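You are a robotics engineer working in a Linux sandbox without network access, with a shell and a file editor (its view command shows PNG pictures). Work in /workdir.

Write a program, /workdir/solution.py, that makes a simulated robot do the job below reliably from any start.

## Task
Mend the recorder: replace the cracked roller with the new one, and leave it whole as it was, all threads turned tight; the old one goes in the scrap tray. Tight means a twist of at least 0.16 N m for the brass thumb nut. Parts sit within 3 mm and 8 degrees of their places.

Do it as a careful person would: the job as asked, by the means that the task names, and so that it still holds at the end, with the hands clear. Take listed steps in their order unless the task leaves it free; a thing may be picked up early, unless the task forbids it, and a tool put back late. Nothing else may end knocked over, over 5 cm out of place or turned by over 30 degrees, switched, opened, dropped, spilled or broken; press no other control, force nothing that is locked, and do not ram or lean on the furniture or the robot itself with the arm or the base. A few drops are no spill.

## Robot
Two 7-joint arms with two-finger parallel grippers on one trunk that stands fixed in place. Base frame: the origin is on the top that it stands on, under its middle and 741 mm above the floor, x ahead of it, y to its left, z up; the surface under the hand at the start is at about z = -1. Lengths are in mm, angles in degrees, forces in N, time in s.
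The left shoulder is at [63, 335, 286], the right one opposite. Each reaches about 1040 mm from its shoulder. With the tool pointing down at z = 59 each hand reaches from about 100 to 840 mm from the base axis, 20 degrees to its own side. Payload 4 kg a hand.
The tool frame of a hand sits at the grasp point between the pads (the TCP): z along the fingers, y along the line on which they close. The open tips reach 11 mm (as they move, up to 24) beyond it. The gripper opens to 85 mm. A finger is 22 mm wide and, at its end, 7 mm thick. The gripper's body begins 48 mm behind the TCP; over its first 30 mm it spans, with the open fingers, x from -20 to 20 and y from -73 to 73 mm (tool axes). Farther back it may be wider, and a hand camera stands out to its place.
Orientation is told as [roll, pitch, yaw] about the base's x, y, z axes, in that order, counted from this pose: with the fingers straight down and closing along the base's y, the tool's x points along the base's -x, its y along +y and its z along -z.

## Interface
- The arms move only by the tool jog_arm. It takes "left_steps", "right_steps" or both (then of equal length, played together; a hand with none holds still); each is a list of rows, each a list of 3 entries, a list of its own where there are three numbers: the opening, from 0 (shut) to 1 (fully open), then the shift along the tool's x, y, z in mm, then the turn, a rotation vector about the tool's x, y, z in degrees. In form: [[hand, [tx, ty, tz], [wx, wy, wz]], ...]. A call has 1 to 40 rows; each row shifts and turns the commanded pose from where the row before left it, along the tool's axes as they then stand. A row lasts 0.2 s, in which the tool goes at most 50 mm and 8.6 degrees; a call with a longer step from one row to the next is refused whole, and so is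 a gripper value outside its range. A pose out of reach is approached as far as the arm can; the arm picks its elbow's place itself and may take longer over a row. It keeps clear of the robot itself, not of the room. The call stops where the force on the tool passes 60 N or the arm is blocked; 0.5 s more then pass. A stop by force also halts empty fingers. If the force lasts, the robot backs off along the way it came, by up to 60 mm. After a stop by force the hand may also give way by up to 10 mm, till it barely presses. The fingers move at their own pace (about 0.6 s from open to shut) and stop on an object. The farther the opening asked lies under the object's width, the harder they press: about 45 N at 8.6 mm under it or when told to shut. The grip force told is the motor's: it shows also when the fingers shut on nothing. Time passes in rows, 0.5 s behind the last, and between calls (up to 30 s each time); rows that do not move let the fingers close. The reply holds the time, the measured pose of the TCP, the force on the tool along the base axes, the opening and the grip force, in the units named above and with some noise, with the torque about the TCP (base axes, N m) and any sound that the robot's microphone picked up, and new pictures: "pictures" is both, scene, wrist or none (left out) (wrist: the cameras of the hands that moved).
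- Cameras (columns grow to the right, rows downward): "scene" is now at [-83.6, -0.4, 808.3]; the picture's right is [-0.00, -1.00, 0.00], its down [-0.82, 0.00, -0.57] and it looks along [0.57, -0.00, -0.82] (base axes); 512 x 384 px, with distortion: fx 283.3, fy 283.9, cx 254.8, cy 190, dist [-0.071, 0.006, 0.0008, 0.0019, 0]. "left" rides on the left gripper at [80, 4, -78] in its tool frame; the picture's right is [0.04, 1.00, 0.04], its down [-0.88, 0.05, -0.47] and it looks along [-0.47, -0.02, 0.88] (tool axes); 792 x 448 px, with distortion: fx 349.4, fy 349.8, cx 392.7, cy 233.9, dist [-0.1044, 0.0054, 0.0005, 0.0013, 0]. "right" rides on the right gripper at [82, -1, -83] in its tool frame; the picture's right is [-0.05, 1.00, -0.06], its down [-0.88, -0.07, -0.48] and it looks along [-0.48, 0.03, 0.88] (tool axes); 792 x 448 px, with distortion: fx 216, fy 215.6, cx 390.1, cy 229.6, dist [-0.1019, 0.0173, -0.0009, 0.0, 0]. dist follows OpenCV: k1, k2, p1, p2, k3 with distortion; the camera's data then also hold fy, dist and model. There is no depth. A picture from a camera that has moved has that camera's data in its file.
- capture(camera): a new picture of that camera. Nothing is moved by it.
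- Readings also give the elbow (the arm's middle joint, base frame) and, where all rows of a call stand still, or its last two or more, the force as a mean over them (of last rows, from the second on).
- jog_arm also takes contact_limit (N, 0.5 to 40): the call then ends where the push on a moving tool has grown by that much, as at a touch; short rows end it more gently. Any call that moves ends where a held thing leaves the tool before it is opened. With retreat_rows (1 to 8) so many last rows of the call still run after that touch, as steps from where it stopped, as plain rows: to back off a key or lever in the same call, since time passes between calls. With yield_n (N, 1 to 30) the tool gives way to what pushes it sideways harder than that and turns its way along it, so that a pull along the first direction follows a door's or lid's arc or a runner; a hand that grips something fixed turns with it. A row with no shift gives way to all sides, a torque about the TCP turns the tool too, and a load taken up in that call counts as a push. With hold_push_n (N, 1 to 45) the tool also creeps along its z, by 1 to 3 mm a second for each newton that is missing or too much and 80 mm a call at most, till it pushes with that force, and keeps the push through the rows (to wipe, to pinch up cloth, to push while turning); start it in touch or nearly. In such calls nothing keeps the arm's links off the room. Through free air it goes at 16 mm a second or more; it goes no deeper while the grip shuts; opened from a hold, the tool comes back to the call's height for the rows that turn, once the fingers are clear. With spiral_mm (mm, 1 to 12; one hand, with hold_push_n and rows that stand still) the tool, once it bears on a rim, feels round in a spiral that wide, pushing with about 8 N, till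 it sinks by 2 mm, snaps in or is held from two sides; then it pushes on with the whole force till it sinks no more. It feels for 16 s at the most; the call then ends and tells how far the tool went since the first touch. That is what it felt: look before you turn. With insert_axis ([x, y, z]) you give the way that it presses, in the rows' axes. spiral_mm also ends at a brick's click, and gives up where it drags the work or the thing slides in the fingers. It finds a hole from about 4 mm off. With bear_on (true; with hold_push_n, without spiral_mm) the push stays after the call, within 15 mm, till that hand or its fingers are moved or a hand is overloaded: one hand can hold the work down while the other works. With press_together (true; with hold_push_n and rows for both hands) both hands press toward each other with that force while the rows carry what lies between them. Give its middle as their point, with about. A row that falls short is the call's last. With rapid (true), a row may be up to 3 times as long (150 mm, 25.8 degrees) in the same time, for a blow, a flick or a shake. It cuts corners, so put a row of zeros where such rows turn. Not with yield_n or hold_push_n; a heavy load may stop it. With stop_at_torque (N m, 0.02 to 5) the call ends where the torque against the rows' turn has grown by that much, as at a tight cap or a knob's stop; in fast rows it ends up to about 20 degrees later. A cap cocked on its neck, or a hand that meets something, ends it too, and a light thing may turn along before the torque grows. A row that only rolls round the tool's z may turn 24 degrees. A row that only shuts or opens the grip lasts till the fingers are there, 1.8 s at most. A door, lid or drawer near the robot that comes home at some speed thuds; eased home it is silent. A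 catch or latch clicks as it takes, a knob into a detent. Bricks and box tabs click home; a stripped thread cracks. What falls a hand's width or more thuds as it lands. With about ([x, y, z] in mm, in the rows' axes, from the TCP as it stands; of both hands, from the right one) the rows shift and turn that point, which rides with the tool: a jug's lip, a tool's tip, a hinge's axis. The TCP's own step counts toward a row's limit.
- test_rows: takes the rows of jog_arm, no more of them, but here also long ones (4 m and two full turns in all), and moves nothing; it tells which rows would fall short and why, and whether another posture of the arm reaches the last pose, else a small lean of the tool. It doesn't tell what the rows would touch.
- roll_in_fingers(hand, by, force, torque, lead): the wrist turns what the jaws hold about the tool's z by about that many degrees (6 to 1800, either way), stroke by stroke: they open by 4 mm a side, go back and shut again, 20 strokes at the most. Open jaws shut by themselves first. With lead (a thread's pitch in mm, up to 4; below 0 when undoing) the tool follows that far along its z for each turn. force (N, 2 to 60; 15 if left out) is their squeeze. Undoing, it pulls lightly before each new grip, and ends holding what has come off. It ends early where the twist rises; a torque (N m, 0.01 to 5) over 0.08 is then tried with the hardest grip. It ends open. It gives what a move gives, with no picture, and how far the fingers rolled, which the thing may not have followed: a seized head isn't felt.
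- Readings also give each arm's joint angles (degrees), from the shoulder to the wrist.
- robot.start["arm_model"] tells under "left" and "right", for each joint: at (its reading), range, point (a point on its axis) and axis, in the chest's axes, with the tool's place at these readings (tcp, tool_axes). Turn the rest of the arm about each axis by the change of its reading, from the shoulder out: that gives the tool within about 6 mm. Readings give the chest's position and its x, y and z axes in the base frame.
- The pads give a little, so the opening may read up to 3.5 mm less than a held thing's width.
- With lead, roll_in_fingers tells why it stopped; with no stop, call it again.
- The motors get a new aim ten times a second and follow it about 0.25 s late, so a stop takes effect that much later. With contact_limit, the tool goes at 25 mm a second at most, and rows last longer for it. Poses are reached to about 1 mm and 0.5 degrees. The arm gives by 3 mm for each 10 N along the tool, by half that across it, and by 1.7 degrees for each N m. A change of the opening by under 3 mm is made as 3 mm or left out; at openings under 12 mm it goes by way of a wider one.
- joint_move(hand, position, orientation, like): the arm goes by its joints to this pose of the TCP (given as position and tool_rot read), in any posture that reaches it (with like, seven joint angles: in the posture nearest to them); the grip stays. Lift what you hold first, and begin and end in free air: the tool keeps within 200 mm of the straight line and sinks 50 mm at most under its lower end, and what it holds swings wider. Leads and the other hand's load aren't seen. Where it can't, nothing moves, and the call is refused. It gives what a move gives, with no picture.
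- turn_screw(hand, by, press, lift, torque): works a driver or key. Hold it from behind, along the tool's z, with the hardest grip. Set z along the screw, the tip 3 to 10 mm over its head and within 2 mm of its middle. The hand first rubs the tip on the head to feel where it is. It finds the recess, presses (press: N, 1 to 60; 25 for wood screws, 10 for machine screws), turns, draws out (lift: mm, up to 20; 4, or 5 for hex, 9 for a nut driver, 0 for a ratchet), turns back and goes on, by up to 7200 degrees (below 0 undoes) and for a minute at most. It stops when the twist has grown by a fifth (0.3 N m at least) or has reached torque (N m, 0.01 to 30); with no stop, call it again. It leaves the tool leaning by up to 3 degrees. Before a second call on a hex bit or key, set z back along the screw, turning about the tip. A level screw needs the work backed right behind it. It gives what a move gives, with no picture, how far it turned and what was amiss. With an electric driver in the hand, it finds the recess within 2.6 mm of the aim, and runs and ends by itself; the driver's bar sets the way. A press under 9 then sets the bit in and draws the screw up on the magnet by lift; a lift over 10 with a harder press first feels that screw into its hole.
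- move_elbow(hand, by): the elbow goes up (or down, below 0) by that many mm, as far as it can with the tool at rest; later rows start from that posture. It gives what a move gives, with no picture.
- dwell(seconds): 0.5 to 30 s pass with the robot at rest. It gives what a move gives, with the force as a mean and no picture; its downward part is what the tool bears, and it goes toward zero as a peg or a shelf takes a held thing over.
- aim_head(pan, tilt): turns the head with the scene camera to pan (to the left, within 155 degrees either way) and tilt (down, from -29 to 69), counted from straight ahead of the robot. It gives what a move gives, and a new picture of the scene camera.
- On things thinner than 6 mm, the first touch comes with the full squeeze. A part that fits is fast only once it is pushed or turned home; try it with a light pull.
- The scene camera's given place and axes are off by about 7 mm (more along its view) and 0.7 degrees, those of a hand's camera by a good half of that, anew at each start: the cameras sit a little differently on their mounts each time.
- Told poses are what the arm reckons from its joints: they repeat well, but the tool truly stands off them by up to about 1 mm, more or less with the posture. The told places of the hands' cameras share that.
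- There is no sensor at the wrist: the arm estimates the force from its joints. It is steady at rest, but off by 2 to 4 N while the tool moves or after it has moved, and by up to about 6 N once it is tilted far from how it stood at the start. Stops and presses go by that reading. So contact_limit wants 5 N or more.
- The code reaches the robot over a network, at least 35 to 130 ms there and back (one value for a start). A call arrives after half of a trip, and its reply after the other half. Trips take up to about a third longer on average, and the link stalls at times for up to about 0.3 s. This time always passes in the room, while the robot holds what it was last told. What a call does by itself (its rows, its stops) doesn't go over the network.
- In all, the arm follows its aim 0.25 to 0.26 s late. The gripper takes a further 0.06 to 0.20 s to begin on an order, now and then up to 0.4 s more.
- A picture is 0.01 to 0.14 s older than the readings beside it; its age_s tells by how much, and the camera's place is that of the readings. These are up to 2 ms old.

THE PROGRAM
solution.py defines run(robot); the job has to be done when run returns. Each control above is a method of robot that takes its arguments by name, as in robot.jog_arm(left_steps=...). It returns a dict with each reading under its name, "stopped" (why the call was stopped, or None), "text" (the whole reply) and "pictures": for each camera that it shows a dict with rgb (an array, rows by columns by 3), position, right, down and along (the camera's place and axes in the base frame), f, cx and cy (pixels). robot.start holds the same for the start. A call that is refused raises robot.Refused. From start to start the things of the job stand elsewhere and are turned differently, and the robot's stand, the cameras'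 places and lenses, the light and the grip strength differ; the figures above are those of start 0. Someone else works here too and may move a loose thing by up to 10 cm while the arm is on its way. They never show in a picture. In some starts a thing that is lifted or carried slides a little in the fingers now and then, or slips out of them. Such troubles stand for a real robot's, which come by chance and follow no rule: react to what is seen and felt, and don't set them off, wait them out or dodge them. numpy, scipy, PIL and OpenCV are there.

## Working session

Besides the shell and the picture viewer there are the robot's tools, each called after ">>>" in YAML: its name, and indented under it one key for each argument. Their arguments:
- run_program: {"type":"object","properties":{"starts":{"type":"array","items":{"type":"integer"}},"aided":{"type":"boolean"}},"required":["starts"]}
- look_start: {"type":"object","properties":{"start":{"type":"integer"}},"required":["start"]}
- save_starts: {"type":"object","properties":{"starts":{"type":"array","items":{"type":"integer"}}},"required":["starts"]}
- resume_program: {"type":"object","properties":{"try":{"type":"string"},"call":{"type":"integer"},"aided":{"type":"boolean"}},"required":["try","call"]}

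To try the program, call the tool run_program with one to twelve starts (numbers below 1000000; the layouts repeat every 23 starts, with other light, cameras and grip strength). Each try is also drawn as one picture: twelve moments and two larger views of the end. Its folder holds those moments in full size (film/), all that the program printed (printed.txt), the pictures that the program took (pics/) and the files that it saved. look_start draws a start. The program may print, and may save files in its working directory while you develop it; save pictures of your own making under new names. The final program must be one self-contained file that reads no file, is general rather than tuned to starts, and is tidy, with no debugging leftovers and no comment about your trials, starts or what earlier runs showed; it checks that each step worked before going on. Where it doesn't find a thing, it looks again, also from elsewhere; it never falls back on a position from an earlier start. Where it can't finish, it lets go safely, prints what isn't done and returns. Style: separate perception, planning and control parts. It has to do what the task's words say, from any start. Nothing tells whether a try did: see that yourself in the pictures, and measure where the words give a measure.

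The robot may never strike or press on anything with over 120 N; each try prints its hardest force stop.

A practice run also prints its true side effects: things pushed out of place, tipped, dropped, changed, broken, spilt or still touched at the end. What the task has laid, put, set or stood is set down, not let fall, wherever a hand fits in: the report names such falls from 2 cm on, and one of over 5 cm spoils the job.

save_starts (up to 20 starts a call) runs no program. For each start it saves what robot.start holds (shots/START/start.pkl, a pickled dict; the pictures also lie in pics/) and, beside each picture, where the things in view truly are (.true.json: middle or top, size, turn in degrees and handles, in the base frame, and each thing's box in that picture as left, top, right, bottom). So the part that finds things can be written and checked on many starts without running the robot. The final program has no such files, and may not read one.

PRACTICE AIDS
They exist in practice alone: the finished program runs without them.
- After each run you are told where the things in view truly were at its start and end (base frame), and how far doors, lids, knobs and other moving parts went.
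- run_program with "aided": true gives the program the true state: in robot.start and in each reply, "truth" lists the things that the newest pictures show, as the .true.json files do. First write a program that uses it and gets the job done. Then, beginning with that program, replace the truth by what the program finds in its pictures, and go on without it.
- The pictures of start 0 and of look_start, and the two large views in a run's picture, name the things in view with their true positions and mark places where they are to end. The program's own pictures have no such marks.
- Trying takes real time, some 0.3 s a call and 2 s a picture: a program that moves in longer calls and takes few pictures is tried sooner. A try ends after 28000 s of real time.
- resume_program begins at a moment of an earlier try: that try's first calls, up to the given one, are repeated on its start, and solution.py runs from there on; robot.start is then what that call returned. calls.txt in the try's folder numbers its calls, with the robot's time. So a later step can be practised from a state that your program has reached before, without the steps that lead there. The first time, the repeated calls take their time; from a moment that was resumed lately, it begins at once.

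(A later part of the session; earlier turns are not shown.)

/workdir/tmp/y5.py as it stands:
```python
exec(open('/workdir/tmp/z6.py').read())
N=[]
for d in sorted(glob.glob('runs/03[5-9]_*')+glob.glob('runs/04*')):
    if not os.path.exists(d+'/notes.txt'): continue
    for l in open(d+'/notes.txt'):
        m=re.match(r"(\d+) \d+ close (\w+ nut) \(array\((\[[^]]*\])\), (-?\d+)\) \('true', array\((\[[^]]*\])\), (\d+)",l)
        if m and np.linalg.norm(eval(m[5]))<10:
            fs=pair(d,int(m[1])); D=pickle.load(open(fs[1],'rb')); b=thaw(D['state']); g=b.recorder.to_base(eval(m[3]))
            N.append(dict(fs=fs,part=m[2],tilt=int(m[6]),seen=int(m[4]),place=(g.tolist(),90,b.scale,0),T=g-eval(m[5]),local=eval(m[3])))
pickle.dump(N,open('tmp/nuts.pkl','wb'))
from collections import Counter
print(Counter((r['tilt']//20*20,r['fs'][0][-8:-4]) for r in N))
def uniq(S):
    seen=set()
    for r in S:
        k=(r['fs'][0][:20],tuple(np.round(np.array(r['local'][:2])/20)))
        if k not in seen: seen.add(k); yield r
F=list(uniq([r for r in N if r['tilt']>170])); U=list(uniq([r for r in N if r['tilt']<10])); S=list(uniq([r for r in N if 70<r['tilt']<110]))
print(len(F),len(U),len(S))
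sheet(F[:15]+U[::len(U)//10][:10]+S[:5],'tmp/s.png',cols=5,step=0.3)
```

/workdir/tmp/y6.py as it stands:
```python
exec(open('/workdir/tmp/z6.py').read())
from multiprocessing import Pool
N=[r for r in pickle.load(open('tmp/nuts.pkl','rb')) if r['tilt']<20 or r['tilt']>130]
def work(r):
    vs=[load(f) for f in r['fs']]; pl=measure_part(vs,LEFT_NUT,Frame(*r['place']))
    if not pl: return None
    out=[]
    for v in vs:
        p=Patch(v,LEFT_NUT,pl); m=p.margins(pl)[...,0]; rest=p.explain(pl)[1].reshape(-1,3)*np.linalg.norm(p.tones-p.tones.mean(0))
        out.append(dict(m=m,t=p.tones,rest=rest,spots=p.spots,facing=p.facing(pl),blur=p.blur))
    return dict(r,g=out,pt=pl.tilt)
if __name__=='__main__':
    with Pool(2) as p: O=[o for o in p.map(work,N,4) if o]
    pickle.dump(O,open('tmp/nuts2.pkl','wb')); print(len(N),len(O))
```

```bash
cd /workdir && cat dev/src/c_planning.py dev/src/d_control.py
```

```text
# ======================================================================================================================
# Planning
# ======================================================================================================================

class Pose(NamedTuple):
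    position: np.ndarray
    attitude: tuple

    @classmethod
    def bringing(cls, offset, point, attitude):
        """The pose that brings what lies at this offset in the tool's frame to a point."""
        return cls(point - tool_axes(attitude) @ offset, attitude)

    def raised(self, by):
        return Pose(self.position + by * UP, self.attitude)


class Load(NamedTuple):
    """A part in the fingers."""
    part: Part
    width: float
    offset: np.ndarray  # of its middle, in the tool's frame
    lean: float  # of its axis against the fingers, about the line on which they close


def lean_in_hand(part, place, attitude):
    """A part's lean against the fingers, counted the way round that is easiest to set right."""
    axis, period = place.axes[2], 360 if part in (*NUTS, CAP, COVER) else 180
    least = -np.mean(PITCH_RANGE) - period / 2
    return (bearing([axis[2], axis @ heading(attitude[2])]) - attitude[1] - least) % period + least


def release_pitch(part, lean):
    """The hand's pitch for setting a held part upright; a small one settles on its face from a slight tilt."""
    slight = 0 if part is COVER else np.clip(lean, -22, 22)
    return float(np.clip(slight - lean, *PITCH_RANGE))


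def tip_length(opening):
    """How far the fingertips reach beyond the TCP."""
    return np.interp(opening, [0, 14, 22, 32, 45, 60, 85], [24.0, 24.4, 24.1, 23.3, 21.9, 18.9, 11.1])


def hand_outline(opening):
    """Points on the fingers, the gripper's body, the wrist and the camera, in the tool's frame."""
    inner = opening / 2
    sections = [(FINGER_HALF, inner + thickness, back) for thickness, back in ((0, 0), (7, 0), (14, 8), (16, 32))]
    sections += [(20, inner + 32, 50), (20, 72, 80), (38, 45, 110), (55, 55, 220)]
    corners = np.linspace(sections[:-1], sections[1:], 4).reshape(-1, 1, 3)
    flanks = (corners * list(product(np.linspace(-1, 1, 7), (-1, 1), [-1]))).reshape(-1, 3)
    return np.vstack([flanks, list(product((60, 85, 110), (-25, 0, 25), [-88]))]) + tip_length(opening) * UP


class Arm:
    """What one arm can reach, and where it has to go to see something."""

    def __init__(self, model, chest, camera, least_slope):
        shoulder, elbow, wrist = np.array(model["point"], float)[1::2]
        self.shoulder = shoulder + chest
        self.sign = np.sign(shoulder[1])
        self.upper_arm, self.forearm = np.linalg.norm(elbow - shoulder), np.linalg.norm(wrist - elbow)
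        self.hand_length = np.linalg.norm(model["tcp"] - wrist)
        self.camera = camera
        self.least_slope = least_slope  # of what the camera sees ahead of itself, with the fingers straight down

    def to_wrist(self, position, attitude):
        return position - self.hand_length * tool_axes(attitude)[:, 2] - self.shoulder

    def spare_reach(self, position, attitude=(0, 0, 0)):
        return self.upper_arm + self.forearm - 15 - np.linalg.norm(self.to_wrist(position, attitude))

    def wrist_angles(self, pose):
        """The angles of the last two joints, with the elbow up."""
        line = self.to_wrist(*pose)
        length = np.linalg.norm(line)
        cos = np.clip((self.forearm ** 2 + length ** 2 - self.upper_arm ** 2) / (2 * self.forearm * length), -1, 1)
        x, y, z = Frame.along(np.zeros(3), line, 1).at(np.sqrt(1 - cos ** 2), 0, cos) @ tool_axes(pose.attitude)
        return bearing([z, np.hypot(x, y)]), bearing([x, y])

    def reaches(self, pose):
        bend, roll = self.wrist_angles(pose)
        return (self.spare_reach(*pose) > 0 and np.linalg.norm(self.to_wrist(*pose)) > 0.75 * self.forearm
                and 12 < bend < 110 and abs(roll) < 155 and abs(self.twist(pose.position, pose.attitude[2])) < 140)

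    def easy_yaw(self, position):
        """The yaw at which the last joint stands in the middle of its range."""
        return bearing(position - self.shoulder) + 180

    def twist(self, position, yaw):
        return wrap(yaw - self.easy_yaw(position))

    def posture(self, position, yaw, elbow_out=False):
        """Rough joint angles for a pose, with the elbow up or swung outward."""
        turn, twist = -self.sign * bearing(position - self.shoulder), -self.sign * self.twist(position, yaw)
        if elbow_out:
            return [float(turn - 55), 50, -75, 95, 20, 60, float(twist)]
        return [float(turn), 30, 0, 75, 0, 75, float(twist)]

    def eye(self, pose):
        return pose.position + tool_axes(pose.attitude) @ self.camera

    def viewpoint(self, target, yaw, height, ahead=0.25, aside=0.0, radius=50.0):
        """The pose in which the camera, from this height, sees the target at these slopes ahead of and beside it."""
        ahead = max(ahead, self.least_slope + radius / height)
        eye = target + height * (UP - ahead * heading(yaw) - aside * heading(yaw + 90))
        return Pose.bringing(self.camera, eye, (0, 0, yaw))

    def overview(self, target, distance):
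        """A pose in which the camera is aimed at the target, as steeply as the arm's reach allows, or None."""
        yaw = self.easy_yaw(target)
        poses = [Pose.bringing(self.camera, Frame(target, yaw, tilt=slant).at(0, 0, distance), (0, 25 + slant, yaw))
                 for slant in range(-5, 50, 5)]
        return next((pose for pose in poses if self.reaches(pose)), None)


class Solid(NamedTuple):
    """An upright block with rounded corners; its frame lies in the middle of its top."""
    frame: Frame
    half: tuple
    rounding: float

    def gaps(self, points):
        local = self.frame.to_local(points)
        beyond = abs(local[..., :2]) - self.half
        level = np.linalg.norm(np.maximum(beyond, 0), axis=-1) + np.minimum(beyond.max(-1), 0)
        return np.maximum(level - self.rounding, local[..., 2])


class Bench:
    """What is known about where things are."""

    RECORDER = [((0, BODY_V, DECK_W), (138, 105), 3),  # case
                ((70, -98, -23), (0, 0), 60), ((-70, -98, -23), (0, 0), 60),  # reels
                ((70, -98, -16), (0, 0), 7), ((-70, -98, -16), (0, 0), 7),  # their knobs
                (KEYS, KEYS_HALF, 1),
                ((-25, -8, -24), (12, 5), 2), ((16, -14, -22), (0, 0), 2),  # heads and capstan
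                *(((*part.seat[:2], part.post), (0, 0), BORE_RADIUS) for part in (*NUTS, CAP))]
    TRAY = [*(((side * TRAY_HALF[0], 0, TRAY_HEIGHT), (0, TRAY_HALF[1]), 3) for side in (-1, 1)),
            *(((0, side * TRAY_HALF[1], TRAY_HEIGHT), (TRAY_HALF[0], 0), 3) for side in (-1, 1))]
    BLOCK = [((0, 0, BLOCK_HEIGHT), BLOCK_HALF, 1), ((0, 0, PIN_HEIGHT), (0, 0), 2)]

    def __init__(self, recorder):
        self.recorder = recorder
        self.fitted = dict.fromkeys([*NUTS, COVER, CAP, SPACER, OLD_ROLLER], 0.0)  # how far each is above its seat
        self.loose = {}
        self.tray = self.block = None
        self.missed_grasps = []
        self.mat = Grid(Frame(recorder.at(0, -30, MAT_W), recorder.yaw), 360, 125, 4)
        self.bare = np.zeros(self.mat.u.shape, bool)

    scale = property(lambda self: self.recorder.scale)
    mat_z = property(lambda self: self.level(MAT_W))
    safe_z = property(lambda self: self.level(62))

    def level(self, w):
        return self.recorder.at(0, 0, w)[2]

    def seat(self, part, rise=0.0):
        return self.recorder.moved_to(self.recorder.to_base(part.seat) + rise * UP)

    def place(self, part):
        return self.seat(part, self.fitted[part]) if part in self.fitted else self.loose[part]

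    def forget(self, part):
        self.fitted.pop(part, None)
        self.loose.pop(part, None)

    def note_fitted(self, part, rise):
        self.forget(part)
        self.fitted[part] = rise

    def note_loose(self, part, place):
        self.forget(part)
        self.loose[part] = place

    def standing_z(self, part):
        return self.mat_z + self.scale * part.height / 2

    def mat_around(self, point, radius):
        return np.linalg.norm((self.mat.points() - point)[..., :2], axis=-1) < radius

    def stands_on_mat(self, part):
        """Whether a part is at the height of one that stands on the mat; with more doubt where it could lean on something."""
        place = self.place(part)
        ground = self.bare[self.mat_around(place.origin, part.radius)]
        low, high = (-9.0, 3.5) if ground.size and ground.all() else (-4.0, 1.3)
        return abs(place.axes[2, 2]) > 0.42 and low < place.origin[2] - self.standing_z(part) < high

    def solids(self, but=None):
        things = [(self.recorder, self.RECORDER)]
        things += [(frame.moved_to(at_height(frame.origin, self.mat_z)), shapes)
                   for frame, shapes in ((self.tray, self.TRAY), (self.block, self.BLOCK)) if frame]
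        solids = [Solid(frame.moved_to(frame.to_base(top)), *shape) for frame, shapes in things for top, *shape in shapes]
        for part in {*self.fitted, *self.loose} - {but}:
            place = self.place(part)
            top = Frame(place.origin + part.half_height(place.tilt) * UP, place.yaw, self.scale)
            solids.append(Solid(top, (part.stretch, 0), part.radius))
        return solids

    def gaps(self, points, but=None):
        return np.min([solid.gaps(points) for solid in self.solids(but)], 0)

    def rooms(self, poses, opening, but=None):
        """For each pose, the least gap between the hand and the things around it."""
        outline = hand_outline(opening)
        return self.gaps(np.array([pose.position + outline @ tool_axes(pose.attitude).T for pose in poses]), but).min(1)

    def in_sight(self, eye, points, but=None):
        return np.all(self.gaps(points + np.multiply.outer(np.arange(0.04, 0.6, 0.04), eye - points), but) > 0, 0)

    def may_lie_at(self, part, points, tilt=0.0):
        """Whether a round part can have its middle at these points: on something that bears it, and in no other's place."""
        bulky = [solid for solid in self.solids(part) if solid.rounding > BORE_RADIUS or min(solid.half) > 0]
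        gaps = np.min([solid.gaps(points) for solid in bulky], 0)
        borne = (gaps < part.radius + 8) | (points[..., 2] < self.mat_z + part.radius + 12)
        apart = np.all([np.linalg.norm((points - self.place(other).origin) * [1, 1, 0.4], axis=-1) > 8
                        for other in {*self.fitted, *self.loose} - {part}], axis=0)
        local = self.recorder.to_local(points)[..., :2]
        key = np.all(abs(local - KEYS[:2]) < KEYS_HALF, axis=-1) & (30 < tilt < 150)  # looks like a part on its side
        return (gaps > -3) & borne & apart & ~key & (local[..., 1] > LEAFLET_V)

    def can_work(self, arm, point):
        return arm.spare_reach(at_height(point, self.safe_z)) > 0

    def can_travel(self, arm, pose):
        return arm.reaches(pose) and arm.reaches(pose.raised(max(self.safe_z - pose.position[2], 0)))

    def opening(self, part):
        return 2 * part.radius * self.scale + (18 if part is COVER else 10)


def grasp_offset(part, tilt=0.0, pitch=0.0, aside=0.0):
    """Where in the tool's frame a part is held, so that the fingers' lowest corner stays clear of its ground."""
    cos, sin, _ = heading(pitch)
    bite = (min(3.5, part.half_height(tilt) - 2.2) - aside * sin - FINGER_HALF * abs(sin)) / cos
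    return np.array([aside, 0, tip_length(2 * part.radius) - bite])


def seat_attitude(bench, part):
    """The hand's attitude at a part's seat; at the spindle the fingers pass between the capstan and a stud."""
    return 0, 0, bench.recorder.yaw + (0 if part is COVER else 120)


def seat_grasp(bench, part):
    """The pose and the opening for taking a part that is on its post."""
    return Pose.bringing(grasp_offset(part), bench.place(part).origin, seat_attitude(bench, part)), bench.opening(part)


def plan_grasp(bench, arm, part, place):
    """The pose and the opening for taking a loose part that best join room for the hand with a good hold, or None."""
    missed = np.array([yaw for position, (*_, yaw) in bench.missed_grasps if level_distance(position, place.origin) < 15])
    if part is COVER:
        attitudes = [(0, float(np.clip(place.tilt, *PITCH_RANGE)), place.yaw)]
    else:
        attitudes = [(0, pitch, yaw) for pitch in (0, 12, -12, -25) for yaw in place.yaw + np.arange(0, 360, 12)
                     if abs(place.axes[2] @ heading(yaw + 90)) < 0.3]
    poses, flaws = [], []
    for attitude, aside, lift in product(attitudes, (0, 5, -5), (0, 2, 4)):
        offset, lean = grasp_offset(part, place.tilt, attitude[1], aside) + lift * UP, lean_in_hand(part, place, attitude)
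        pose = Pose.bringing(offset, place.origin, attitude)
        overlap = tip_length(2 * part.radius) + part.height / 2 * abs(place.axes[2, 2]) - offset[2]
        if overlap > 1.5 and bench.can_travel(arm, pose):
            poses.append(pose)
            flaws.append(0.8 * offset[2] + 0.7 * abs(aside) + 0.15 * abs(attitude[1])
                         + abs(arm.twist(place.origin, attitude[2])) / 200
                         + 5 * abs(place.axes[2] @ heading(attitude[2] + 90))
                         + 0.5 * max(abs(lean + release_pitch(part, lean)) - 45, 0)
                         + 8 * np.sum(abs(wrap(2 * (attitude[2] - missed))) < 30))
    for opening in (bench.opening(part), 2 * part.radius * bench.scale + 4) if poses else ():
        rooms = bench.rooms(poses, opening, part)
        if rooms.max() > 0.5:
            return poses[np.argmax(np.where(rooms > 0.5, np.minimum(rooms, 5) - flaws, -np.inf))], opening
    return None


def plan_close_views(bench, arm, part, place):
    """Pairs of poses from which to measure a loose part: first from above, then from its sides, out of the glare."""
    grasp = plan_grasp(bench, arm, part, place)
    first_yaw = grasp[0].attitude[2] if grasp else arm.easy_yaw(place.origin)
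    rim = place.origin + part.radius * CIRCLE[::4] + part.half_height(place.tilt) * UP
    from_above, from_sides = [(0.1, 0), (0.57 + part.stretch / 400, 0)], [(0.2, -0.6), (0.2, 0.6)]
    for slopes, yaw in ((from_above, first_yaw), (from_sides, first_yaw + 90), (from_sides, first_yaw)):
        options = []
        for height, turn in product((145, 180, 215, 250), range(-180, 180, 20)):
            poses = [arm.viewpoint(rim.mean(0), yaw + turn, height, *slope, max(part.stretch, part.radius + 12))
                     for slope in slopes]
            if all(bench.can_travel(arm, pose) for pose in poses) and bench.rooms(poses, bench.opening(part)).min() > 10:
                seen = np.mean([bench.in_sight(arm.eye(pose), rim, part) for pose in poses])
                options.append((height / 40 + (abs(turn) + abs(wrap(2 * turn))) / 180 - 20 * seen, poses))
        if options:
            yield min(options, key=lambda option: option[0])[1]


def plan_release(bench, arm, load, ground):
    """The pose in which the load stands on a point of the ground, with most room for the hand, or None."""
    part, pitch = load.part, release_pitch(load.part, load.lean)
    middle = ground + bench.scale * part.half_height(load.lean + pitch) * UP
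    outward = sorted(range(-90 if pitch < 10 else 15, 106, 15), key=abs)  # a slanted hand leans out to its own side
    yaws = [bench.recorder.yaw] if part is COVER else arm.easy_yaw(ground) - arm.sign * np.array(outward)
    poses = [Pose.bringing(load.offset, middle, (0, pitch, yaw)) for yaw in yaws]
    rooms = np.minimum(bench.rooms(poses, bench.opening(part)), 12) * [bench.can_travel(arm, pose) for pose in poses]
    return poses[rooms.argmax()] if rooms.max() > 6 else None


def plan_parking(bench, arm, load, next_arm):
    """A free point on the mat, within reach of the arm that is to take the load next, and the release; or None."""
    part = load.part
    size = 2 * np.array([part.radius + 12, part.radius + 12 + part.stretch / 3]) / bench.mat.step
    points = bench.mat.points()[cv2.erode(bench.bare.astype(np.uint8), np.ones(size.astype(int)), borderValue=0) > 0]
    ends = [points + share * part.stretch * heading(bench.recorder.yaw) for share in np.linspace(-1, 1, 5)]
    gaps = bench.gaps(np.array(ends)).min(0) - part.radius
    u, v, _ = bench.recorder.to_local(points).T
    if part is COVER:
        flaws = np.hypot(u - 235 * arm.sign, v - 35)
    else:  # small parts keep out of the cover's place
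        flaws = np.hypot(u - 200 * arm.sign, v + 55) + 2 * np.maximum(v + 45, 0) + 10 * np.maximum(26 - gaps, 0)
    for index in np.argsort(flaws):
        if gaps[index] > 10 and bench.can_work(next_arm, points[index]):
            if pose := plan_release(bench, arm, load, points[index]):
                return points[index], pose
    return None


# ======================================================================================================================
# Control
# ======================================================================================================================

class Trouble(Exception):
    """Something that could not be done."""


class Setback(Trouble):
    """A trouble after which the step is worth another try."""


class Slip(Setback):
    def __init__(self, position):
        super().__init__("it slipped out of the fingers")
        self.position = position


class Hand:
    """Moves and senses with one arm."""

    def __init__(self, robot, side, readings):
        self.robot, self.side, self.readings = robot, side, readings
        self.opening = min(self.width, FULL_OPENING)
        self.mount, self.bias, self.tare = np.zeros(6), np.zeros(3), np.zeros(3)
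        self.load = None
        self.sounds = ""  # heard since the load was taken
        view, slopes = self.look(), np.arange(-0.3, 0.5, 0.01)
        seen = view.sees(view.position + 100 * (self.axes[:, 2] - np.outer(slopes, self.axes[:, 0])))
        self.arm = Arm(robot.start["arm_model"][side], np.array(readings["chest position"], float),
                       self.axes.T @ (view.position - self.position), slopes[seen.argmax()])
        self.rest = Pose(np.array([430.0, 450.0 * self.arm.sign, 380.0]), (0, 0, 180))

    def reading(self, name):
        return np.array(self.readings[f"{self.side}_{name}"], float)

    position = property(lambda self: self.reading("position") - self.bias)
    attitude = property(lambda self: self.reading("tool_rot"))
    axes = property(lambda self: tool_axes(self.attitude))
    force = property(lambda self: self.reading("wrist_force") - self.tare)
    width = property(lambda self: float(self.reading("grip_width")))
    z = property(lambda self: self.position[2])

    def note(self, reply):
        self.readings.update(reply)
        self.sounds += "".join(line for line in reply["text"].splitlines() if "heard:" in line)
        if self.load and self.width < self.load.width - 3:
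            self.load = None
            raise Slip(self.position)
        return reply

    def look(self):
        picture = self.robot.capture(camera=self.side)["pictures"][self.side]
        return View(picture, self.axes, self.bias).mount(self.mount)

    def row(self, shift=(0, 0, 0), turn=(0, 0, 0)):
        return [float(self.opening / FULL_OPENING), [float(x) for x in shift], [float(x) for x in turn]]

    def jog(self, rows, **options):
        for first in range(0, len(rows), 40):
            reply = self.note(self.robot.jog_arm(**{f"{self.side}_steps": rows[first:first + 40]}, **options))
            if reply["stopped"]:
                break
        return reply

    def turn_to(self, position, attitude):
        """The change of attitude toward a pose, the way round that keeps the last joint in its range."""
        turn = np.subtract(attitude, self.attitude)
        turn[2] = (self.arm.twist(position, attitude[2]) + self.arm.easy_yaw(position)
                   - self.arm.twist(self.position, self.attitude[2]) - self.arm.easy_yaw(self.position))
        return turn

    def move(self, position, attitude, step=40.0):
        """Goes straight through free air to a pose."""
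        start, turn, shift = self.attitude, self.turn_to(position, attitude), position - self.position
        count = int(max(np.linalg.norm(shift) / step, np.linalg.norm(turn) / 8)) + 1
        axes = [tool_axes(start + turn * k / count) for k in range(count + 1)]
        rows = [self.row(a.T @ shift / count, Rotation.from_matrix(a.T @ b).as_rotvec(degrees=True))
                for a, b in zip(axes, axes[1:])]
        reply = self.jog(rows + [self.row()])
        if np.linalg.norm(self.position - position) > 10:
            raise Setback(f"the {self.side} hand fell short of its goal ({reply['stopped'] or 'out of reach'})")

    def settle(self, position, attitude):
        """Goes to a nearby pose as exactly as the arm can: its aim moves in steps of 1 mm and half a degree."""
        for _ in range(3):
            shift, turn = position - self.position, wrap(attitude - self.attitude)
            if max(abs(shift)) < 0.6 and max(abs(turn)) < 0.45:
                break
            self.move(self.position + np.round(shift), self.attitude + np.round(2 * turn) / 2)

    def repose(self, position, attitude, elbow_out=False):
        """Goes to a pose by the joints, which also sets the elbow."""
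        self.note(self.robot.joint_move(hand=self.side, position=[float(x) for x in position],
                                        orientation=[float(x) for x in wrap(np.array(attitude))],
                                        like=self.arm.posture(position, attitude[2], elbow_out)))

    def set_elbow(self, z):
        self.note(self.robot.move_elbow(hand=self.side, by=float(z - self.reading("elbow")[2])))

    def withdraw(self):
        if np.linalg.norm(self.position - self.rest.position) > 20:
            self.rise_to(min(self.rest.position[2], self.z + 140))
            self.repose(*self.rest)

    def shift(self, vector, step=40.0, **options):
        count = int(np.linalg.norm(vector) / step) + 1
        return self.jog([self.row(self.axes.T @ vector / count)] * count, **options)

    def roll(self, angle, step=23.5, **options):
        """Turns about the tool's z; a positive angle does a thread up."""
        count = int(abs(angle) / step) + 1
        return self.jog([self.row(turn=(0, 0, angle / count))] * count, **options)

    def rise_to(self, z):
        if z > self.z + 1:
            self.shift((z - self.z) * UP)

    def feel_to(self, z, step=1.5):
        """Goes up or down to z or till it meets something; tells whether it did. A touch has to be felt twice."""
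        stop = np.inf
        while self.shift((z - self.z) * UP, step, contact_limit=6)["stopped"] or abs(self.z - z) > 3:
            if abs(self.z - stop) < 0.5:
                return True
            stop, step = self.z, min(step, 1.5)
        return False

    def grip(self, opening):
        self.opening = float(np.clip(opening, 0, FULL_OPENING))
        self.jog([self.row()] * 2)

    def seize(self, part, place, squeeze=FIRM):
        """Shuts on a part at this place; tells whether it is there."""
        width = 2 * part.radius * place.scale
        self.load, self.sounds = None, ""
        self.grip(width - squeeze)
        if abs(self.width - width) < 2.5:
            offset = self.axes.T @ (place.origin - self.position) * [1, 0, 1]
            self.load = Load(part, self.width, offset, lean_in_hand(part, place, self.attitude))
        return self.load is not None

    def zero_force(self):
        self.jog([self.row()] * 3)
        self.tare = self.reading("wrist_force")

    def bear(self, force):
        """Presses down on something with this force, or pulls on it below 0, till it gives way or makes a sound.

        Side forces are kept off it. Gives the shift that takes the force off again."""
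        inward, start, strain = heading(bearing(self.arm.shoulder - self.position)), self.z, np.zeros(3)
        sounds = self.sounds
        for _ in range(24):
            if self.force[2] / force > 1 or abs(self.z - start) > 5 or self.sounds != sounds:
                break
            step = 0.25 * at_height(self.force, 0) - 2.5 * np.sign(force) * (UP - 0.25 * inward)
            strain += step
            self.shift(step, 2.5)
        return -strain

    def torques(self, count):
        """Turns on in so many steps of two degrees and gives the torque about the vertical after each."""
        torques = []
        for _ in range(count):
            self.roll(2)
            torques.append(self.reading("torque")[2])
        DEV.p('torques', np.array(torques))  #DEV
        return np.array(torques)
```

```bash
cd /workdir && sed -n 1,300p dev/src/e_job.py
```

```text
class Worker:
    """Both hands at the bench: finds things, and takes and sets down parts."""

    # Yaw from the recorder's, height, and slopes ahead and aside of the views that set up a hand's camera.
    COVER_VIEWS = [(70, 150, 0.25, -0.3), (20, 150, 0.25, 0.4), (20, 145, 0.25, -0.4), (65, 145, 0.7, 0.0),
                   (110, 145, 0.6, 0.0), (160, 145, 0.25, 0.4), (160, 150, 0.25, -0.4), (110, 145, 0.25, 0.3)]
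    # The points around the recorder, as u and v, over which a thing is looked for.
    ROUND = [(-230, -30), (-130, 100), (60, 100), (0, -30), (230, -30), (-370, 0), (370, 0), (-190, -130), (190, -130)]

    def __init__(self, robot):
        self.robot = robot
        readings = dict(robot.start)
        self.hands = self.left, self.right = [Hand(robot, side, readings) for side in ("left", "right")]
        self.bench = self.first_deck = None

    # Getting about

    def other(self, hand):
        return self.right if hand is self.left else self.left

    def hand_for(self, point, goal=None):
        """The hand for work at a point: one that also reaches the goal, if there is one, else the nearer."""
        def merit(hand):
            able = [self.bench.can_work(hand.arm, each) for each in (point, goal) if each is not None]
            return all(able), hand.arm.spare_reach(point)
        return max(self.hands, key=merit)

    def hand_at(self, point):
        """The hand for fine work at a point: the left one, by which the recorder is measured, if it reaches."""
        return self.left if self.bench.can_work(self.left.arm, point) else self.hand_for(point)

    def travel(self, hand, pose):
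        """Takes the hand to a pose: straight if that way is clear, else over the top of everything."""
        self.other(hand).withdraw()
        shift, turn = pose.position - hand.position, hand.turn_to(*pose)
        way = [Pose(hand.position + k * shift, hand.attitude + k * turn) for k in np.linspace(0, 1, 25)]
        if hand.load or self.bench.rooms(way, hand.opening).min() < 10 or np.linalg.norm(shift) > 120:
            hand.rise_to(self.bench.safe_z)
            hand.move(*pose.raised(max(self.bench.safe_z - pose.position[2], 0)))
        if np.linalg.norm(pose.position - hand.position) > 2 or max(abs(hand.turn_to(*pose))) > 2:
            hand.move(*pose)

    def look_from(self, hand, pose):
        self.travel(hand, pose)
        return hand.look()

    # Finding the recorder

    def spot_recorder(self):
        area = Grid(Frame([550, 0, 90]), 550, 300, 4)
        for aim in (None, (0, 45), (25, 50), (-25, 50)):
            reply = self.robot.aim_head(pan=aim[0], tilt=aim[1]) if aim else self.robot.capture(camera="scene")
            if recorder := find_recorder(View(reply["pictures"]["scene"]), area):
                return recorder
        raise Trouble("the recorder is not to be seen")

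    def feel_cover(self):
        """Places the recorder by a look at its cover and a touch on it; gives that view."""
        bench, hand = self.bench, self.left
        for turn, height in ((105, 220), (75, 200), (120, 240)):
            view = self.look_from(hand, hand.arm.viewpoint(bench.recorder.origin, bench.recorder.yaw + turn, height))
            if (corners := find_stripes(view, bench.recorder, 55, 9)) is not None:
                break
        else:
            raise Setback("the head cover is not to be seen")
        middle, yaw = corners.mean(0), bearing(corners[2] - corners[0])
        hand.grip(0)
        self.travel(hand, Pose(middle + 50 * UP, (0, 0, yaw + 90)))
        if not hand.feel_to(middle[2], 1.0):
            raise Setback("the head cover is not to be felt")
        bench.recorder = Frame(at_height(middle, hand.z - tip_length(0)), yaw, bench.scale)
        hand.rise_to(bench.safe_z)
        return view

    def view_cover(self, hand):
        recorder = self.bench.recorder
        hand.grip(FULL_OPENING)
        poses = [hand.arm.viewpoint(recorder.origin, recorder.yaw + turn, *place) for turn, *place in self.COVER_VIEWS]
        return [self.look_from(hand, pose) for pose in poses if hand.arm.reaches(pose)]

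    def view_deck(self):
        recorder = self.bench.recorder
        return self.look_from(self.left, self.left.arm.viewpoint(recorder.at(0, 15, DECK_W), recorder.yaw + 100, 185))

    def get_bearings(self):
        """Finds the recorder, sets up both hand cameras on its cover and maps the mat on either side of it."""
        left, right = self.hands
        self.free_hands()
        self.bench = Bench(self.spot_recorder())
        views = [self.feel_cover(), *self.view_cover(left)]
        mount, recorder, agreeing = calibrate(views, self.bench.recorder, [20, 20, 0.05, 5, 0.1])
        DEV.frame('recorder', recorder, mount, agreeing)  #DEV
        if agreeing < 5:
            raise Setback("the views of the head cover do not agree")
        left.mount, self.bench = mount, Bench(recorder)
        self.first_deck = self.view_deck(), recorder
        self.map_mat(left)
        right.mount, seen, _ = calibrate(self.view_cover(right), recorder, [0.7, 0.7, 0.05, 0.3, 0.002])
        right.bias = right.bias + seen.origin - recorder.origin
        DEV.frame('right', seen, right.mount, _)  #DEV
        self.map_mat(right)

    def check_recorder(self):
        """Measures anew where the recorder stands."""
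        for _ in range(5):
            guess = self.bench.recorder
            found = follow_recorder(self.view_deck(), guess, *self.first_deck)
            rough = found or self.spot_recorder()
            self.bench.recorder = Frame(at_height(rough.origin, guess.origin[2]), rough.yaw, guess.scale)
            DEV.follow(found, guess)  #DEV
            if found and level_distance(found.origin, guess.origin) < 2:
                return
        raise Trouble("the recorder cannot be placed again")

    # Finding loose things

    def survey(self, hand, *points):
        """Views of the table around each of these points, as far as the hand can get them."""
        poses = [hand.arm.overview(at_height(point, self.bench.mat_z), 290) for point in points]
        hand.rise_to(self.bench.safe_z)
        hand.grip(FULL_OPENING)
        return [self.look_from(hand, pose) for pose in poses if pose]

    def map_mat(self, hand):
        """Notes the bare places of the mat on this hand's side of the recorder."""
        bench, side = self.bench, hand.arm.sign
        beside_case = (abs(bench.mat.u - 190 * side) < 40) & (abs(bench.mat.v) < 60)
        for view in self.survey(hand, bench.recorder.at(240 * side, -30)):
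            bench.bare |= find_mat(view, bench.mat, beside_case) & (side * bench.mat.u > 130)

    def view_twice(self, point):
        """Two views of the table around a point, from places side by side, or None. Notes the wooden block in them."""
        bench, hand = self.bench, self.hand_for(point)
        around = Frame(at_height(point, bench.mat_z + BLOCK_HEIGHT), hand.arm.easy_yaw(point), bench.scale)
        views = self.survey(hand, around.at(20, -40), around.at(20, 40))
        if len(views) < 2:
            return None
        bench.block = find_oblong(views, around, 130, BLOCK_HALF, WOOD_COLOUR) or bench.block
        DEV.slabs(bench)  #DEV
        return views

    def round_of_table(self):
        return [self.bench.recorder.at(u, v) for u, v in self.ROUND]

    def find_tray(self):
        """Looks where the tray is now, till it is seen from straight above; gives those views."""
        bench = self.bench
        for point in ([bench.tray.origin] if bench.tray else []) + self.round_of_table():
            for _ in range(3):
                views, rim = self.view_twice(point), Frame(at_height(point, bench.mat_z + TRAY_HEIGHT))
                tray = views and find_oblong(views, rim, 170, TRAY_HALF, TRAY_COLOUR)
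                if not tray:
                    break
                if level_distance(tray.origin, point) < 30:
                    bench.tray = tray
                    DEV.slabs(bench)  #DEV
                    return views
                point = tray.origin
        raise Trouble("the scrap tray is nowhere to be seen")

    def sightings(self, views, part, near, radius, levels):
        """The frames of what may be a loose part, with its middle within a radius of a point and at one of these levels."""
        bench = self.bench
        tops = [bench.recorder.moved_to(at_height(near, z + part.height / 2)) for z in levels]
        if part is COVER:
            found = filter(None, (find_cover(views, top, radius, 87) for top in tops[1::3]))
            return (top.moved_to(top.at(0, 0, -part.height / 2)) for top in found)
        grids = [Grid(top, radius, radius, 1.5) for top in tops]
        return find_parts(views, part, grids, partial(bench.may_lie_at, part))

    def inspect(self, hand, part, guess):
        """Measures a loose part from close by and notes its place; tells whether it is there."""
        bench = self.bench
        for poses in plan_close_views(bench, hand.arm, part, guess):
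            hand.grip(bench.opening(part))
            views = [self.look_from(hand, pose) for pose in poses]
            place = next(self.sightings(views, part, guess.origin, 30, guess.origin[2] + np.array([-6, 0, 6])), None)
            DEV.found('close', part, place, guess.origin)  #DEV
            if place:
                break
        else:
            return False
        if part in NUTS and abs(place.tilt - 90) < 30:  # from the side, its two ends look alike
            place = place.toward(guess.axes[2])
        bench.note_loose(part, place)
        if bench.stands_on_mat(part):  # the mat's height is better known than the depth that the views give
            top, eye = place.origin + bench.scale * part.height / 2 * UP, views[0].position
            top = eye + (top - eye) * (bench.mat_z + bench.scale * part.height - eye[2]) / (top[2] - eye[2])
            tilt = 180 * (place.tilt > 90)
            bench.note_loose(part, Frame(at_height(top, bench.standing_z(part)), place.yaw, bench.scale, tilt))
        return True

    def search(self, part, points):
        """Looks for a loose part around each point in turn and notes its place; tells whether it was found."""
        levels = np.arange(self.bench.level(TABLE_W), self.bench.level(15), 6) + part.height / 2
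        for point in points:
            if views := self.view_twice(point):
                DEV.found('search', part, None, point)  #DEV
                for guess in self.sightings(views, part, point, 160, levels):
                    DEV.found(' lead', part, guess, point)  #DEV
                    if self.inspect(self.hand_for(guess.origin), part, guess):
                        return True
        return False

    def feel_rise(self, part):
        """How far above its seat a part stands on its post, by a touch on its top; None if it is not there."""
        bench = self.bench
        top = bench.seat(part).at(0, 0, part.height / 2)
        hand, pose = self.hand_at(top), Pose(top + tip_length(10) * UP, (0, 0, bench.recorder.yaw + 90))
        self.travel(hand, pose.raised(part.lift + 4))
        hand.grip(10)
        hand.settle(*pose.raised(part.lift))
        touched = hand.feel_to(pose.position[2] + 7, 4) or hand.feel_to(pose.position[2] - 9)
        rise = hand.z - pose.position[2]
        hand.shift(part.lift * UP, 8)
        DEV.felt(part, touched, rise, bench)  #DEV
        return rise if touched and rise > -2.5 else None

    def locate(self, part):
        """Finds out where a part has got to: near its last place, on its post, or anywhere on the table."""
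        bench = self.bench
        near = bench.place(part).origin
        seen = self.search(part, [near])
        if not seen or level_distance(bench.place(part).origin, bench.seat(part).origin) < 3:
            if (rise := self.feel_rise(part)) is not None:
                bench.note_fitted(part, max(rise, 0.0))
            elif not (seen or self.search(part, sorted(self.round_of_table(), key=partial(level_distance, near)))):
                raise Trouble(f"the {part.name} is nowhere to be seen")

    # Handling parts

    def take_hold(self, hand, part):
        """Comes down over a part and shuts on it."""
        bench = self.bench
        plan = seat_grasp(bench, part) if part in bench.fitted else plan_grasp(bench, hand.arm, part, bench.loose[part])
        if plan is None:
            raise Setback("the fingers cannot get at it")
        grasp, opening = plan
        hand.grip(opening)
        above = grasp.raised(part.half_height(bench.place(part).tilt) + 10)
        self.travel(hand, above.raised(12))
        hand.settle(*above)
        shortfall = hand.z - grasp.position[2] + 1 if hand.feel_to(grasp.position[2], 3) else 0
        blocked = shortfall > 3.5
        if not blocked:
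            hand.settle(*grasp.raised(shortfall))
        if blocked or not hand.seize(part, bench.place(part)):
            DEV.p('pick failed', blocked, hand.width, hand.position - grasp.position)  #DEV
            bench.missed_grasps.append(grasp)
            self.let_go(hand, part, opening)
            raise Setback("the fingers did not get hold of it")
        DEV.held('picked', hand)  #DEV

    def lift(self, hand):
        """Lifts the load gently; tells whether it came."""
        if hand.feel_to(hand.z + hand.load.part.lift, 1.5 if hand.load.part in (*NUTS, CAP) else 4):
            return False
        self.bench.forget(hand.load.part)
        return True

    def let_go(self, hand, part, opening=None):
        hand.load = None
        hand.grip(opening or self.bench.opening(part))
        hand.shift((part.height / 2 + 18) * UP, 8)

    def pick_up(self, hand, part):
        """Takes a part from where it is; tells whether it sits squarely in the fingers."""
        if part in self.bench.loose and not self.inspect(hand, part, self.bench.loose[part]):
            raise Setback("it is not where it was")
        stood = part in self.bench.fitted or self.bench.stands_on_mat(part)
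        self.take_hold(hand, part)
        if not self.lift(hand):
            raise Setback("it sticks")
        return stood and abs(hand.load.lean) < 2 and np.linalg.norm(hand.load.offset - grasp_offset(part)) < 2.5

    def set_down(self, hand, ground, pose):
        """Stands the load on a point of the ground, by touch."""
        bench, part, z = self.bench, hand.load.part, pose.position[2]
        self.travel(hand, pose.raised(32))
        touched = hand.feel_to(z + 6, 5) or hand.feel_to(z - 15)
        DEV.p('set down', part.name, bench.recorder.to_local(ground)[:2], np.round(pose.attitude), touched, hand.position - pose.position)  #DEV
        if not touched or hand.z > z + 4 + part.height / 5:
            bench.bare[bench.mat_around(ground, 20)] = False
            raise Setback("the ground is not where it should be")
        _, pitch, yaw = pose.attitude
        tilt = 90 * round((hand.load.lean + pitch) / 90)
        bench.note_loose(part, Frame(ground + bench.scale * part.half_height(tilt) * UP, yaw, bench.scale, tilt))
        self.let_go(hand, part)

    def park(self, hand, goal=None):
        """Sets the load down on the mat, where a hand can take it that reaches its goal, or else its seat."""
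        goal = self.bench.seat(hand.load.part).origin if goal is None else goal
        next_hand = hand if self.bench.can_work(hand.arm, goal) else self.other(hand)
        plan = plan_parking(self.bench, hand.arm, hand.load, next_hand.arm)
        if plan is None:
            raise Trouble(f"there is no free place for the {hand.load.part.name}")
        self.set_down(hand, *plan)

    def fetch(self, part, goal):
        """Gets a part squarely into a hand that reaches the goal, and gives that hand."""
```

```bash
cd /workdir && sed -n 301,600p dev/src/e_job.py
```

```text
        for _ in range(5):
            spot = self.bench.place(part).origin
            hand = self.hand_for(spot, goal)
            if self.pick_up(hand, part) and self.bench.can_work(hand.arm, goal):
                return hand
            self.park(hand, goal)
        raise Setback("it cannot be set upright")

    def free_hands(self):
        """Sets down what the hands hold and takes them out of the way."""
        for hand in self.hands:
            if hand.load and self.lift(hand):
                self.park(hand)
            elif hand.load:
                self.let_go(hand, hand.load.part)
        for hand in self.hands:
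            hand.withdraw()


# ======================================================================================================================
# The job
# ======================================================================================================================

class Repair(Worker):
    """The steps of the repair. Each checks its result, and can begin again from wherever its part has got to."""

    def find_supplies(self):
        self.find_tray()
        if not self.search(NEW_ROLLER, self.round_of_table()):
            raise Trouble("the new roller is nowhere to be seen")

    def take_off(self, part):
        """Gets a part that nothing holds off the recorder."""
        spot = self.bench.place(part).origin
        if spot[2] > self.bench.level(DECK_W) - 25:
            self.pick_up(hand := self.hand_at(spot), part)
            self.park(hand)

    def turn_nut(self, hand, nut, angle, squeeze, **options):
        """Takes a new hold on a nut, with the wrist wound up for a full stroke, and turns it."""
        bench = self.bench
        (position, _), opening = seat_grasp(bench, nut)
        hand.grip(opening)
        hand.roll(-hand.turn_to(position, (0, 0, hand.arm.easy_yaw(position) + np.sign(angle) * STROKE / 2))[2])
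        hand.settle(position, (0, 0, hand.attitude[2]))
        if not hand.seize(nut, bench.place(nut), squeeze):
            self.let_go(hand, nut)
            raise Setback("it is not on its stud")
        hand.roll(angle, **options)
        bench.note_fitted(nut, float(np.clip(bench.fitted[nut] - THREAD_PITCH * angle / 360, 0, THREAD_LENGTH)))

    def unscrew(self, nut):
        if nut not in self.bench.fitted:
            return self.take_off(nut)
        hand = self.hand_at(self.bench.seat(nut).origin)
        self.take_hold(hand, nut)
        for count in range(20):
            self.turn_nut(hand, nut, -STROKE, FIRM if 0 < count < 10 else HARD)
            if self.bench.fitted[nut] == THREAD_LENGTH and self.lift(hand):
                DEV.p('off after', count + 1)  #DEV
                self.park(hand)
                return hand.withdraw()
        raise Setback("it does not come off")

    @contextmanager
    def holding_down(self, hand):
        """Keeps the recorder down with this hand's fingertips on the deck, beside the spindle."""
        recorder, side = self.bench.recorder, hand.arm.sign
        outward = side * heading(recorder.yaw)
        hold = Pose.bringing(tip_length(0) * UP, recorder.at(CAP.seat[0] + 32 * side, 29, DECK_W),
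                             (25 * side, 0, recorder.yaw + 90))
        hand.grip(0)
        hand.repose(hold.position + 130 * UP + 100 * outward, hold.attitude)
        relief = np.zeros(3)
        try:
            hand.move(*hold.raised(65))
            hand.move(*hold.raised(20), step=10)
            hand.zero_force()
            if not hand.feel_to(hold.position[2] - 8):
                raise Setback("the deck is not to be felt")
            relief = hand.bear(33)
            yield
        finally:
            hand.shift(relief, 8)
            hand.rise_to(self.bench.safe_z)
            hand.shift(60 * UP + 100 * outward)
            hand.withdraw()

    def pull_off(self, cap):
        """Pulls the cap off with the arm slanted, for strength, while the other hand holds the recorder down."""
        bench = self.bench
        if cap not in bench.fitted:
            return self.take_off(cap)
        hand = max(self.hands, key=lambda each: each.arm.spare_reach(bench.seat(cap).at(8, 0)))
        attitude = (0, 42, bench.recorder.yaw + 90 - 90 * hand.arm.sign)
        grasp = Pose.bringing([-4.3, 0, 19.8], bench.place(cap).origin, attitude)
        self.other(hand).withdraw()
        hand.grip(bench.opening(cap))
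        hand.rise_to(bench.safe_z + 60)
        hand.repose(*grasp.raised(130), elbow_out=True)
        hand.move(*grasp.raised(45))
        hand.set_elbow(500)
        hand.settle(*grasp.raised(35))
        if hand.feel_to(grasp.position[2], 4):
            raise Setback("something is in the way")
        hand.settle(*grasp)
        with self.holding_down(self.other(hand)):
            hand.zero_force()
            if hand.seize(cap, bench.place(cap), HARD):
                relief = hand.bear(-52)
                DEV.p('pull', hand.side, relief, hand.z - grasp.position[2])  #DEV
                if "pop" not in hand.sounds and hand.z < grasp.position[2] + 5:
                    hand.shift(relief, 8)
                    hand.load = None
        if not hand.load:
            self.let_go(hand, cap)
            raise Setback("it does not come off")
        bench.forget(cap)
        DEV.held('pulled', hand)  #DEV
        hand.rise_to(bench.safe_z + 20)
        hand.set_elbow(700)
        self.park(hand)
        hand.withdraw()

    def scrap(self, roller):
        bench = self.bench
        self.find_tray()
        floor = at_height(bench.tray.origin, bench.mat_z + TRAY_FLOOR)
        hand = self.fetch(roller, floor)
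        pose = plan_release(bench, hand.arm, hand.load, floor)
        if pose is None:
            raise Setback("there is no room for the hand at the tray")
        self.set_down(hand, floor, pose)
        place = next(self.sightings(self.find_tray(), roller, floor, 60, floor[2] + np.array([0, 6, 12])), None)
        DEV.found('in tray', roller, place, floor)  #DEV
        if np.any(abs(bench.tray.to_local((place or bench.place(roller)).origin)[:2]) > TRAY_HALF):
            raise Setback("it is not in the tray")

    def put_on(self, part, rise=0.0):
        """Slides a part down its post till it rests so far above its seat; gives the hand, which still holds it."""
        bench = self.bench
        hand = self.fetch(part, bench.seat(part).origin)
        home = Pose.bringing(hand.load.offset, bench.seat(part, rise).origin, seat_attitude(bench, part))
        z = home.position[2]
        self.travel(hand, home.raised(part.lift - rise + 6))
        hand.settle(*home.raised(part.lift - rise))
        DEV.held('over the post', hand)  #DEV
        bench.note_fitted(part, rise)
        touched = hand.feel_to(z - 12)
        DEV.p('put on', part.name, touched, hand.position - home.position)  #DEV
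        if hand.z > z + max(2.2, part.height / 5):
            hand.jog([hand.row()] * 5, hold_push_n=6, spiral_mm=3)
            touched = hand.feel_to(z - 12)
            DEV.p('spiral', part.name, touched, hand.position - home.position)  #DEV
        if not touched or hand.z > z + 1 + part.height / 4:
            raise Setback("it does not go on")
        return hand

    def leave(self, hand, part):
        self.let_go(hand, part)
        hand.withdraw()

    def check_seated(self, part):
        self.check_recorder()
        rise = self.feel_rise(part)
        if rise is None or rise > 2:
            raise Setback("it is not down in its seat")
        self.bench.note_fitted(part, 0.0)

    def fit(self, part):
        self.leave(self.put_on(part), part)
        if part is COVER:  # the small parts sit too snugly in the fingers for their touch-down to mislead
            self.check_seated(part)

    def press_home(self, cap):
        """Presses on the cap with the shut fingers; tells whether it clicked."""
        top = self.bench.place(cap).at(0, 0, cap.height / 2)
        hand, press = self.hand_for(top), Pose(top + tip_length(0) * UP, (0, 0, self.bench.recorder.yaw + 90))
        self.travel(hand, press.raised(15))
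        hand.grip(0)
        hand.settle(*press.raised(10))
        hand.zero_force()
        hand.sounds = ""
        if hand.feel_to(press.position[2] - 9) and "snap" not in hand.sounds:
            hand.shift(hand.bear(52), 8)
        hand.shift(15 * UP, 8)
        return "snap" in hand.sounds

    def press_on(self, cap):
        clicked = False
        if self.bench.fitted.get(cap, np.inf) > 3:
            self.let_go(hand := self.put_on(cap, 1.0), cap)
            clicked = "snap" in hand.sounds
        if not (clicked or self.press_home(cap)):
            self.take_hold(hand := self.hand_at(self.bench.seat(cap).origin), cap)
            if self.lift(hand):
                raise Setback("it does not click on")
        self.free_hands()
        self.check_seated(cap)

    def start_thread(self, nut):
        hand = self.put_on(nut, THREAD_LENGTH)
        for _ in range(2):
            self.turn_nut(hand, nut, STROKE, FIRM, step=12, hold_push_n=5)
        if self.lift(hand):
            raise Setback("its thread does not catch")
        self.leave(hand, nut)

    def screw_on(self, nut):
        """Runs a nut down till the pads slip round it, and grips harder till they do so at a high enough torque."""
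        bench, hand = self.bench, self.hand_at(self.bench.seat(nut).origin)
        if bench.fitted.get(nut, THREAD_LENGTH) > THREAD_LENGTH - 1:
            self.start_thread(nut)
            self.check_recorder()
        self.take_hold(hand, nut)
        while bench.fitted[nut] > 0.5:
            self.turn_nut(hand, nut, STROKE, LIGHT)
        squeeze = LIGHT
        for count in range(10):
            self.turn_nut(hand, nut, STROKE - 80, squeeze)
            torque = np.convolve(hand.torques(28), np.ones(8) / 8, "valid").max()
            hand.grip(bench.opening(nut))
            torque -= hand.torques(12).mean()  # what the open hand reads is the arm's own error
            DEV.p('twist', count, squeeze, round(torque, 3))  #DEV
            if torque > (1.3 if squeeze == HARD else 2) * TIGHT:
                self.leave(hand, nut)
                return self.check_seated(nut)
            if torque > 0.7 * TIGHT or count > 2:
                squeeze = min(1.4 * squeeze, HARD)
        raise Setback("it does not get tight")

    def persist(self, step, *parts):
        """Does a step; after a setback it finds out how things stand and begins that step again."""
        for attempt in range(8):
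            try:
                if attempt:
                    self.free_hands()
                for part in parts:
                    self.check_recorder()
                    if attempt:
                        self.locate(part)
                return step(*parts)
            except Slip as slip:
                setback = slip
                self.bench.note_loose(*parts, self.bench.recorder.moved_to(at_height(slip.position, self.bench.mat_z)))
            except (Setback, self.robot.Refused) as error:
                setback = error
            DEV.setback(setback)  #DEV
        raise Trouble(setback)

    def give_up(self):
        """Leaves the hands empty and clear, whatever has happened."""
        with suppress(Trouble, self.robot.Refused):
            self.free_hands()
        for hand in self.hands:
            with suppress(Trouble, self.robot.Refused):
                if hand.load:
                    hand.feel_to(self.bench.level(TABLE_W), 4)
                    self.let_go(hand, hand.load.part)
                hand.withdraw()

    def mend(self):
        steps = [(self.get_bearings,), (self.find_supplies,), *((self.unscrew, nut) for nut in NUTS),
                 (self.take_off, COVER), (self.pull_off, CAP), (self.take_off, SPACER), (self.scrap, OLD_ROLLER),
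                 (self.fit, NEW_ROLLER), (self.fit, SPACER), (self.press_on, CAP), (self.fit, COVER),
                 *((self.screw_on, nut) for nut in NUTS), (self.free_hands,)]
        steps = DEV.resume(self, steps)  #DEV
        try:
            while steps:
                DEV.mark(self, steps)  #DEV
                self.persist(*steps[0])
                steps.pop(0)
        except Trouble as trouble:
            names = [" the ".join([step.__name__.replace("_", " "), *(part.name for part in parts)])
                     for step, *parts in steps]
            print(f"Could not {names[0]}: {trouble}. Not done: {', '.join(names)}.")
            DEV.post_mortem()  #DEV
            self.give_up()
        else:
            print("The new roller is in, the recorder is whole again and the cracked roller is in the scrap tray.")


def run(robot):
    robot = DEV.attach(robot)  #DEV
    Repair(robot).mend()
```

```bash
cd /workdir && time python tmp/y5.py && time python tmp/y6.py
```

```text
Counter({(0, 'left'): 381, (80, 'left'): 71, (180, 'left'): 48, (140, 'left'): 14, (100, 'left'): 14, (0, 'ight'): 12})
29 238 29
455 455
real	0m2.244s
user	0m1.327s
sys	0m0.146s

real	4m10.345s
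user	8m15.870s
sys	0m0.850s
```

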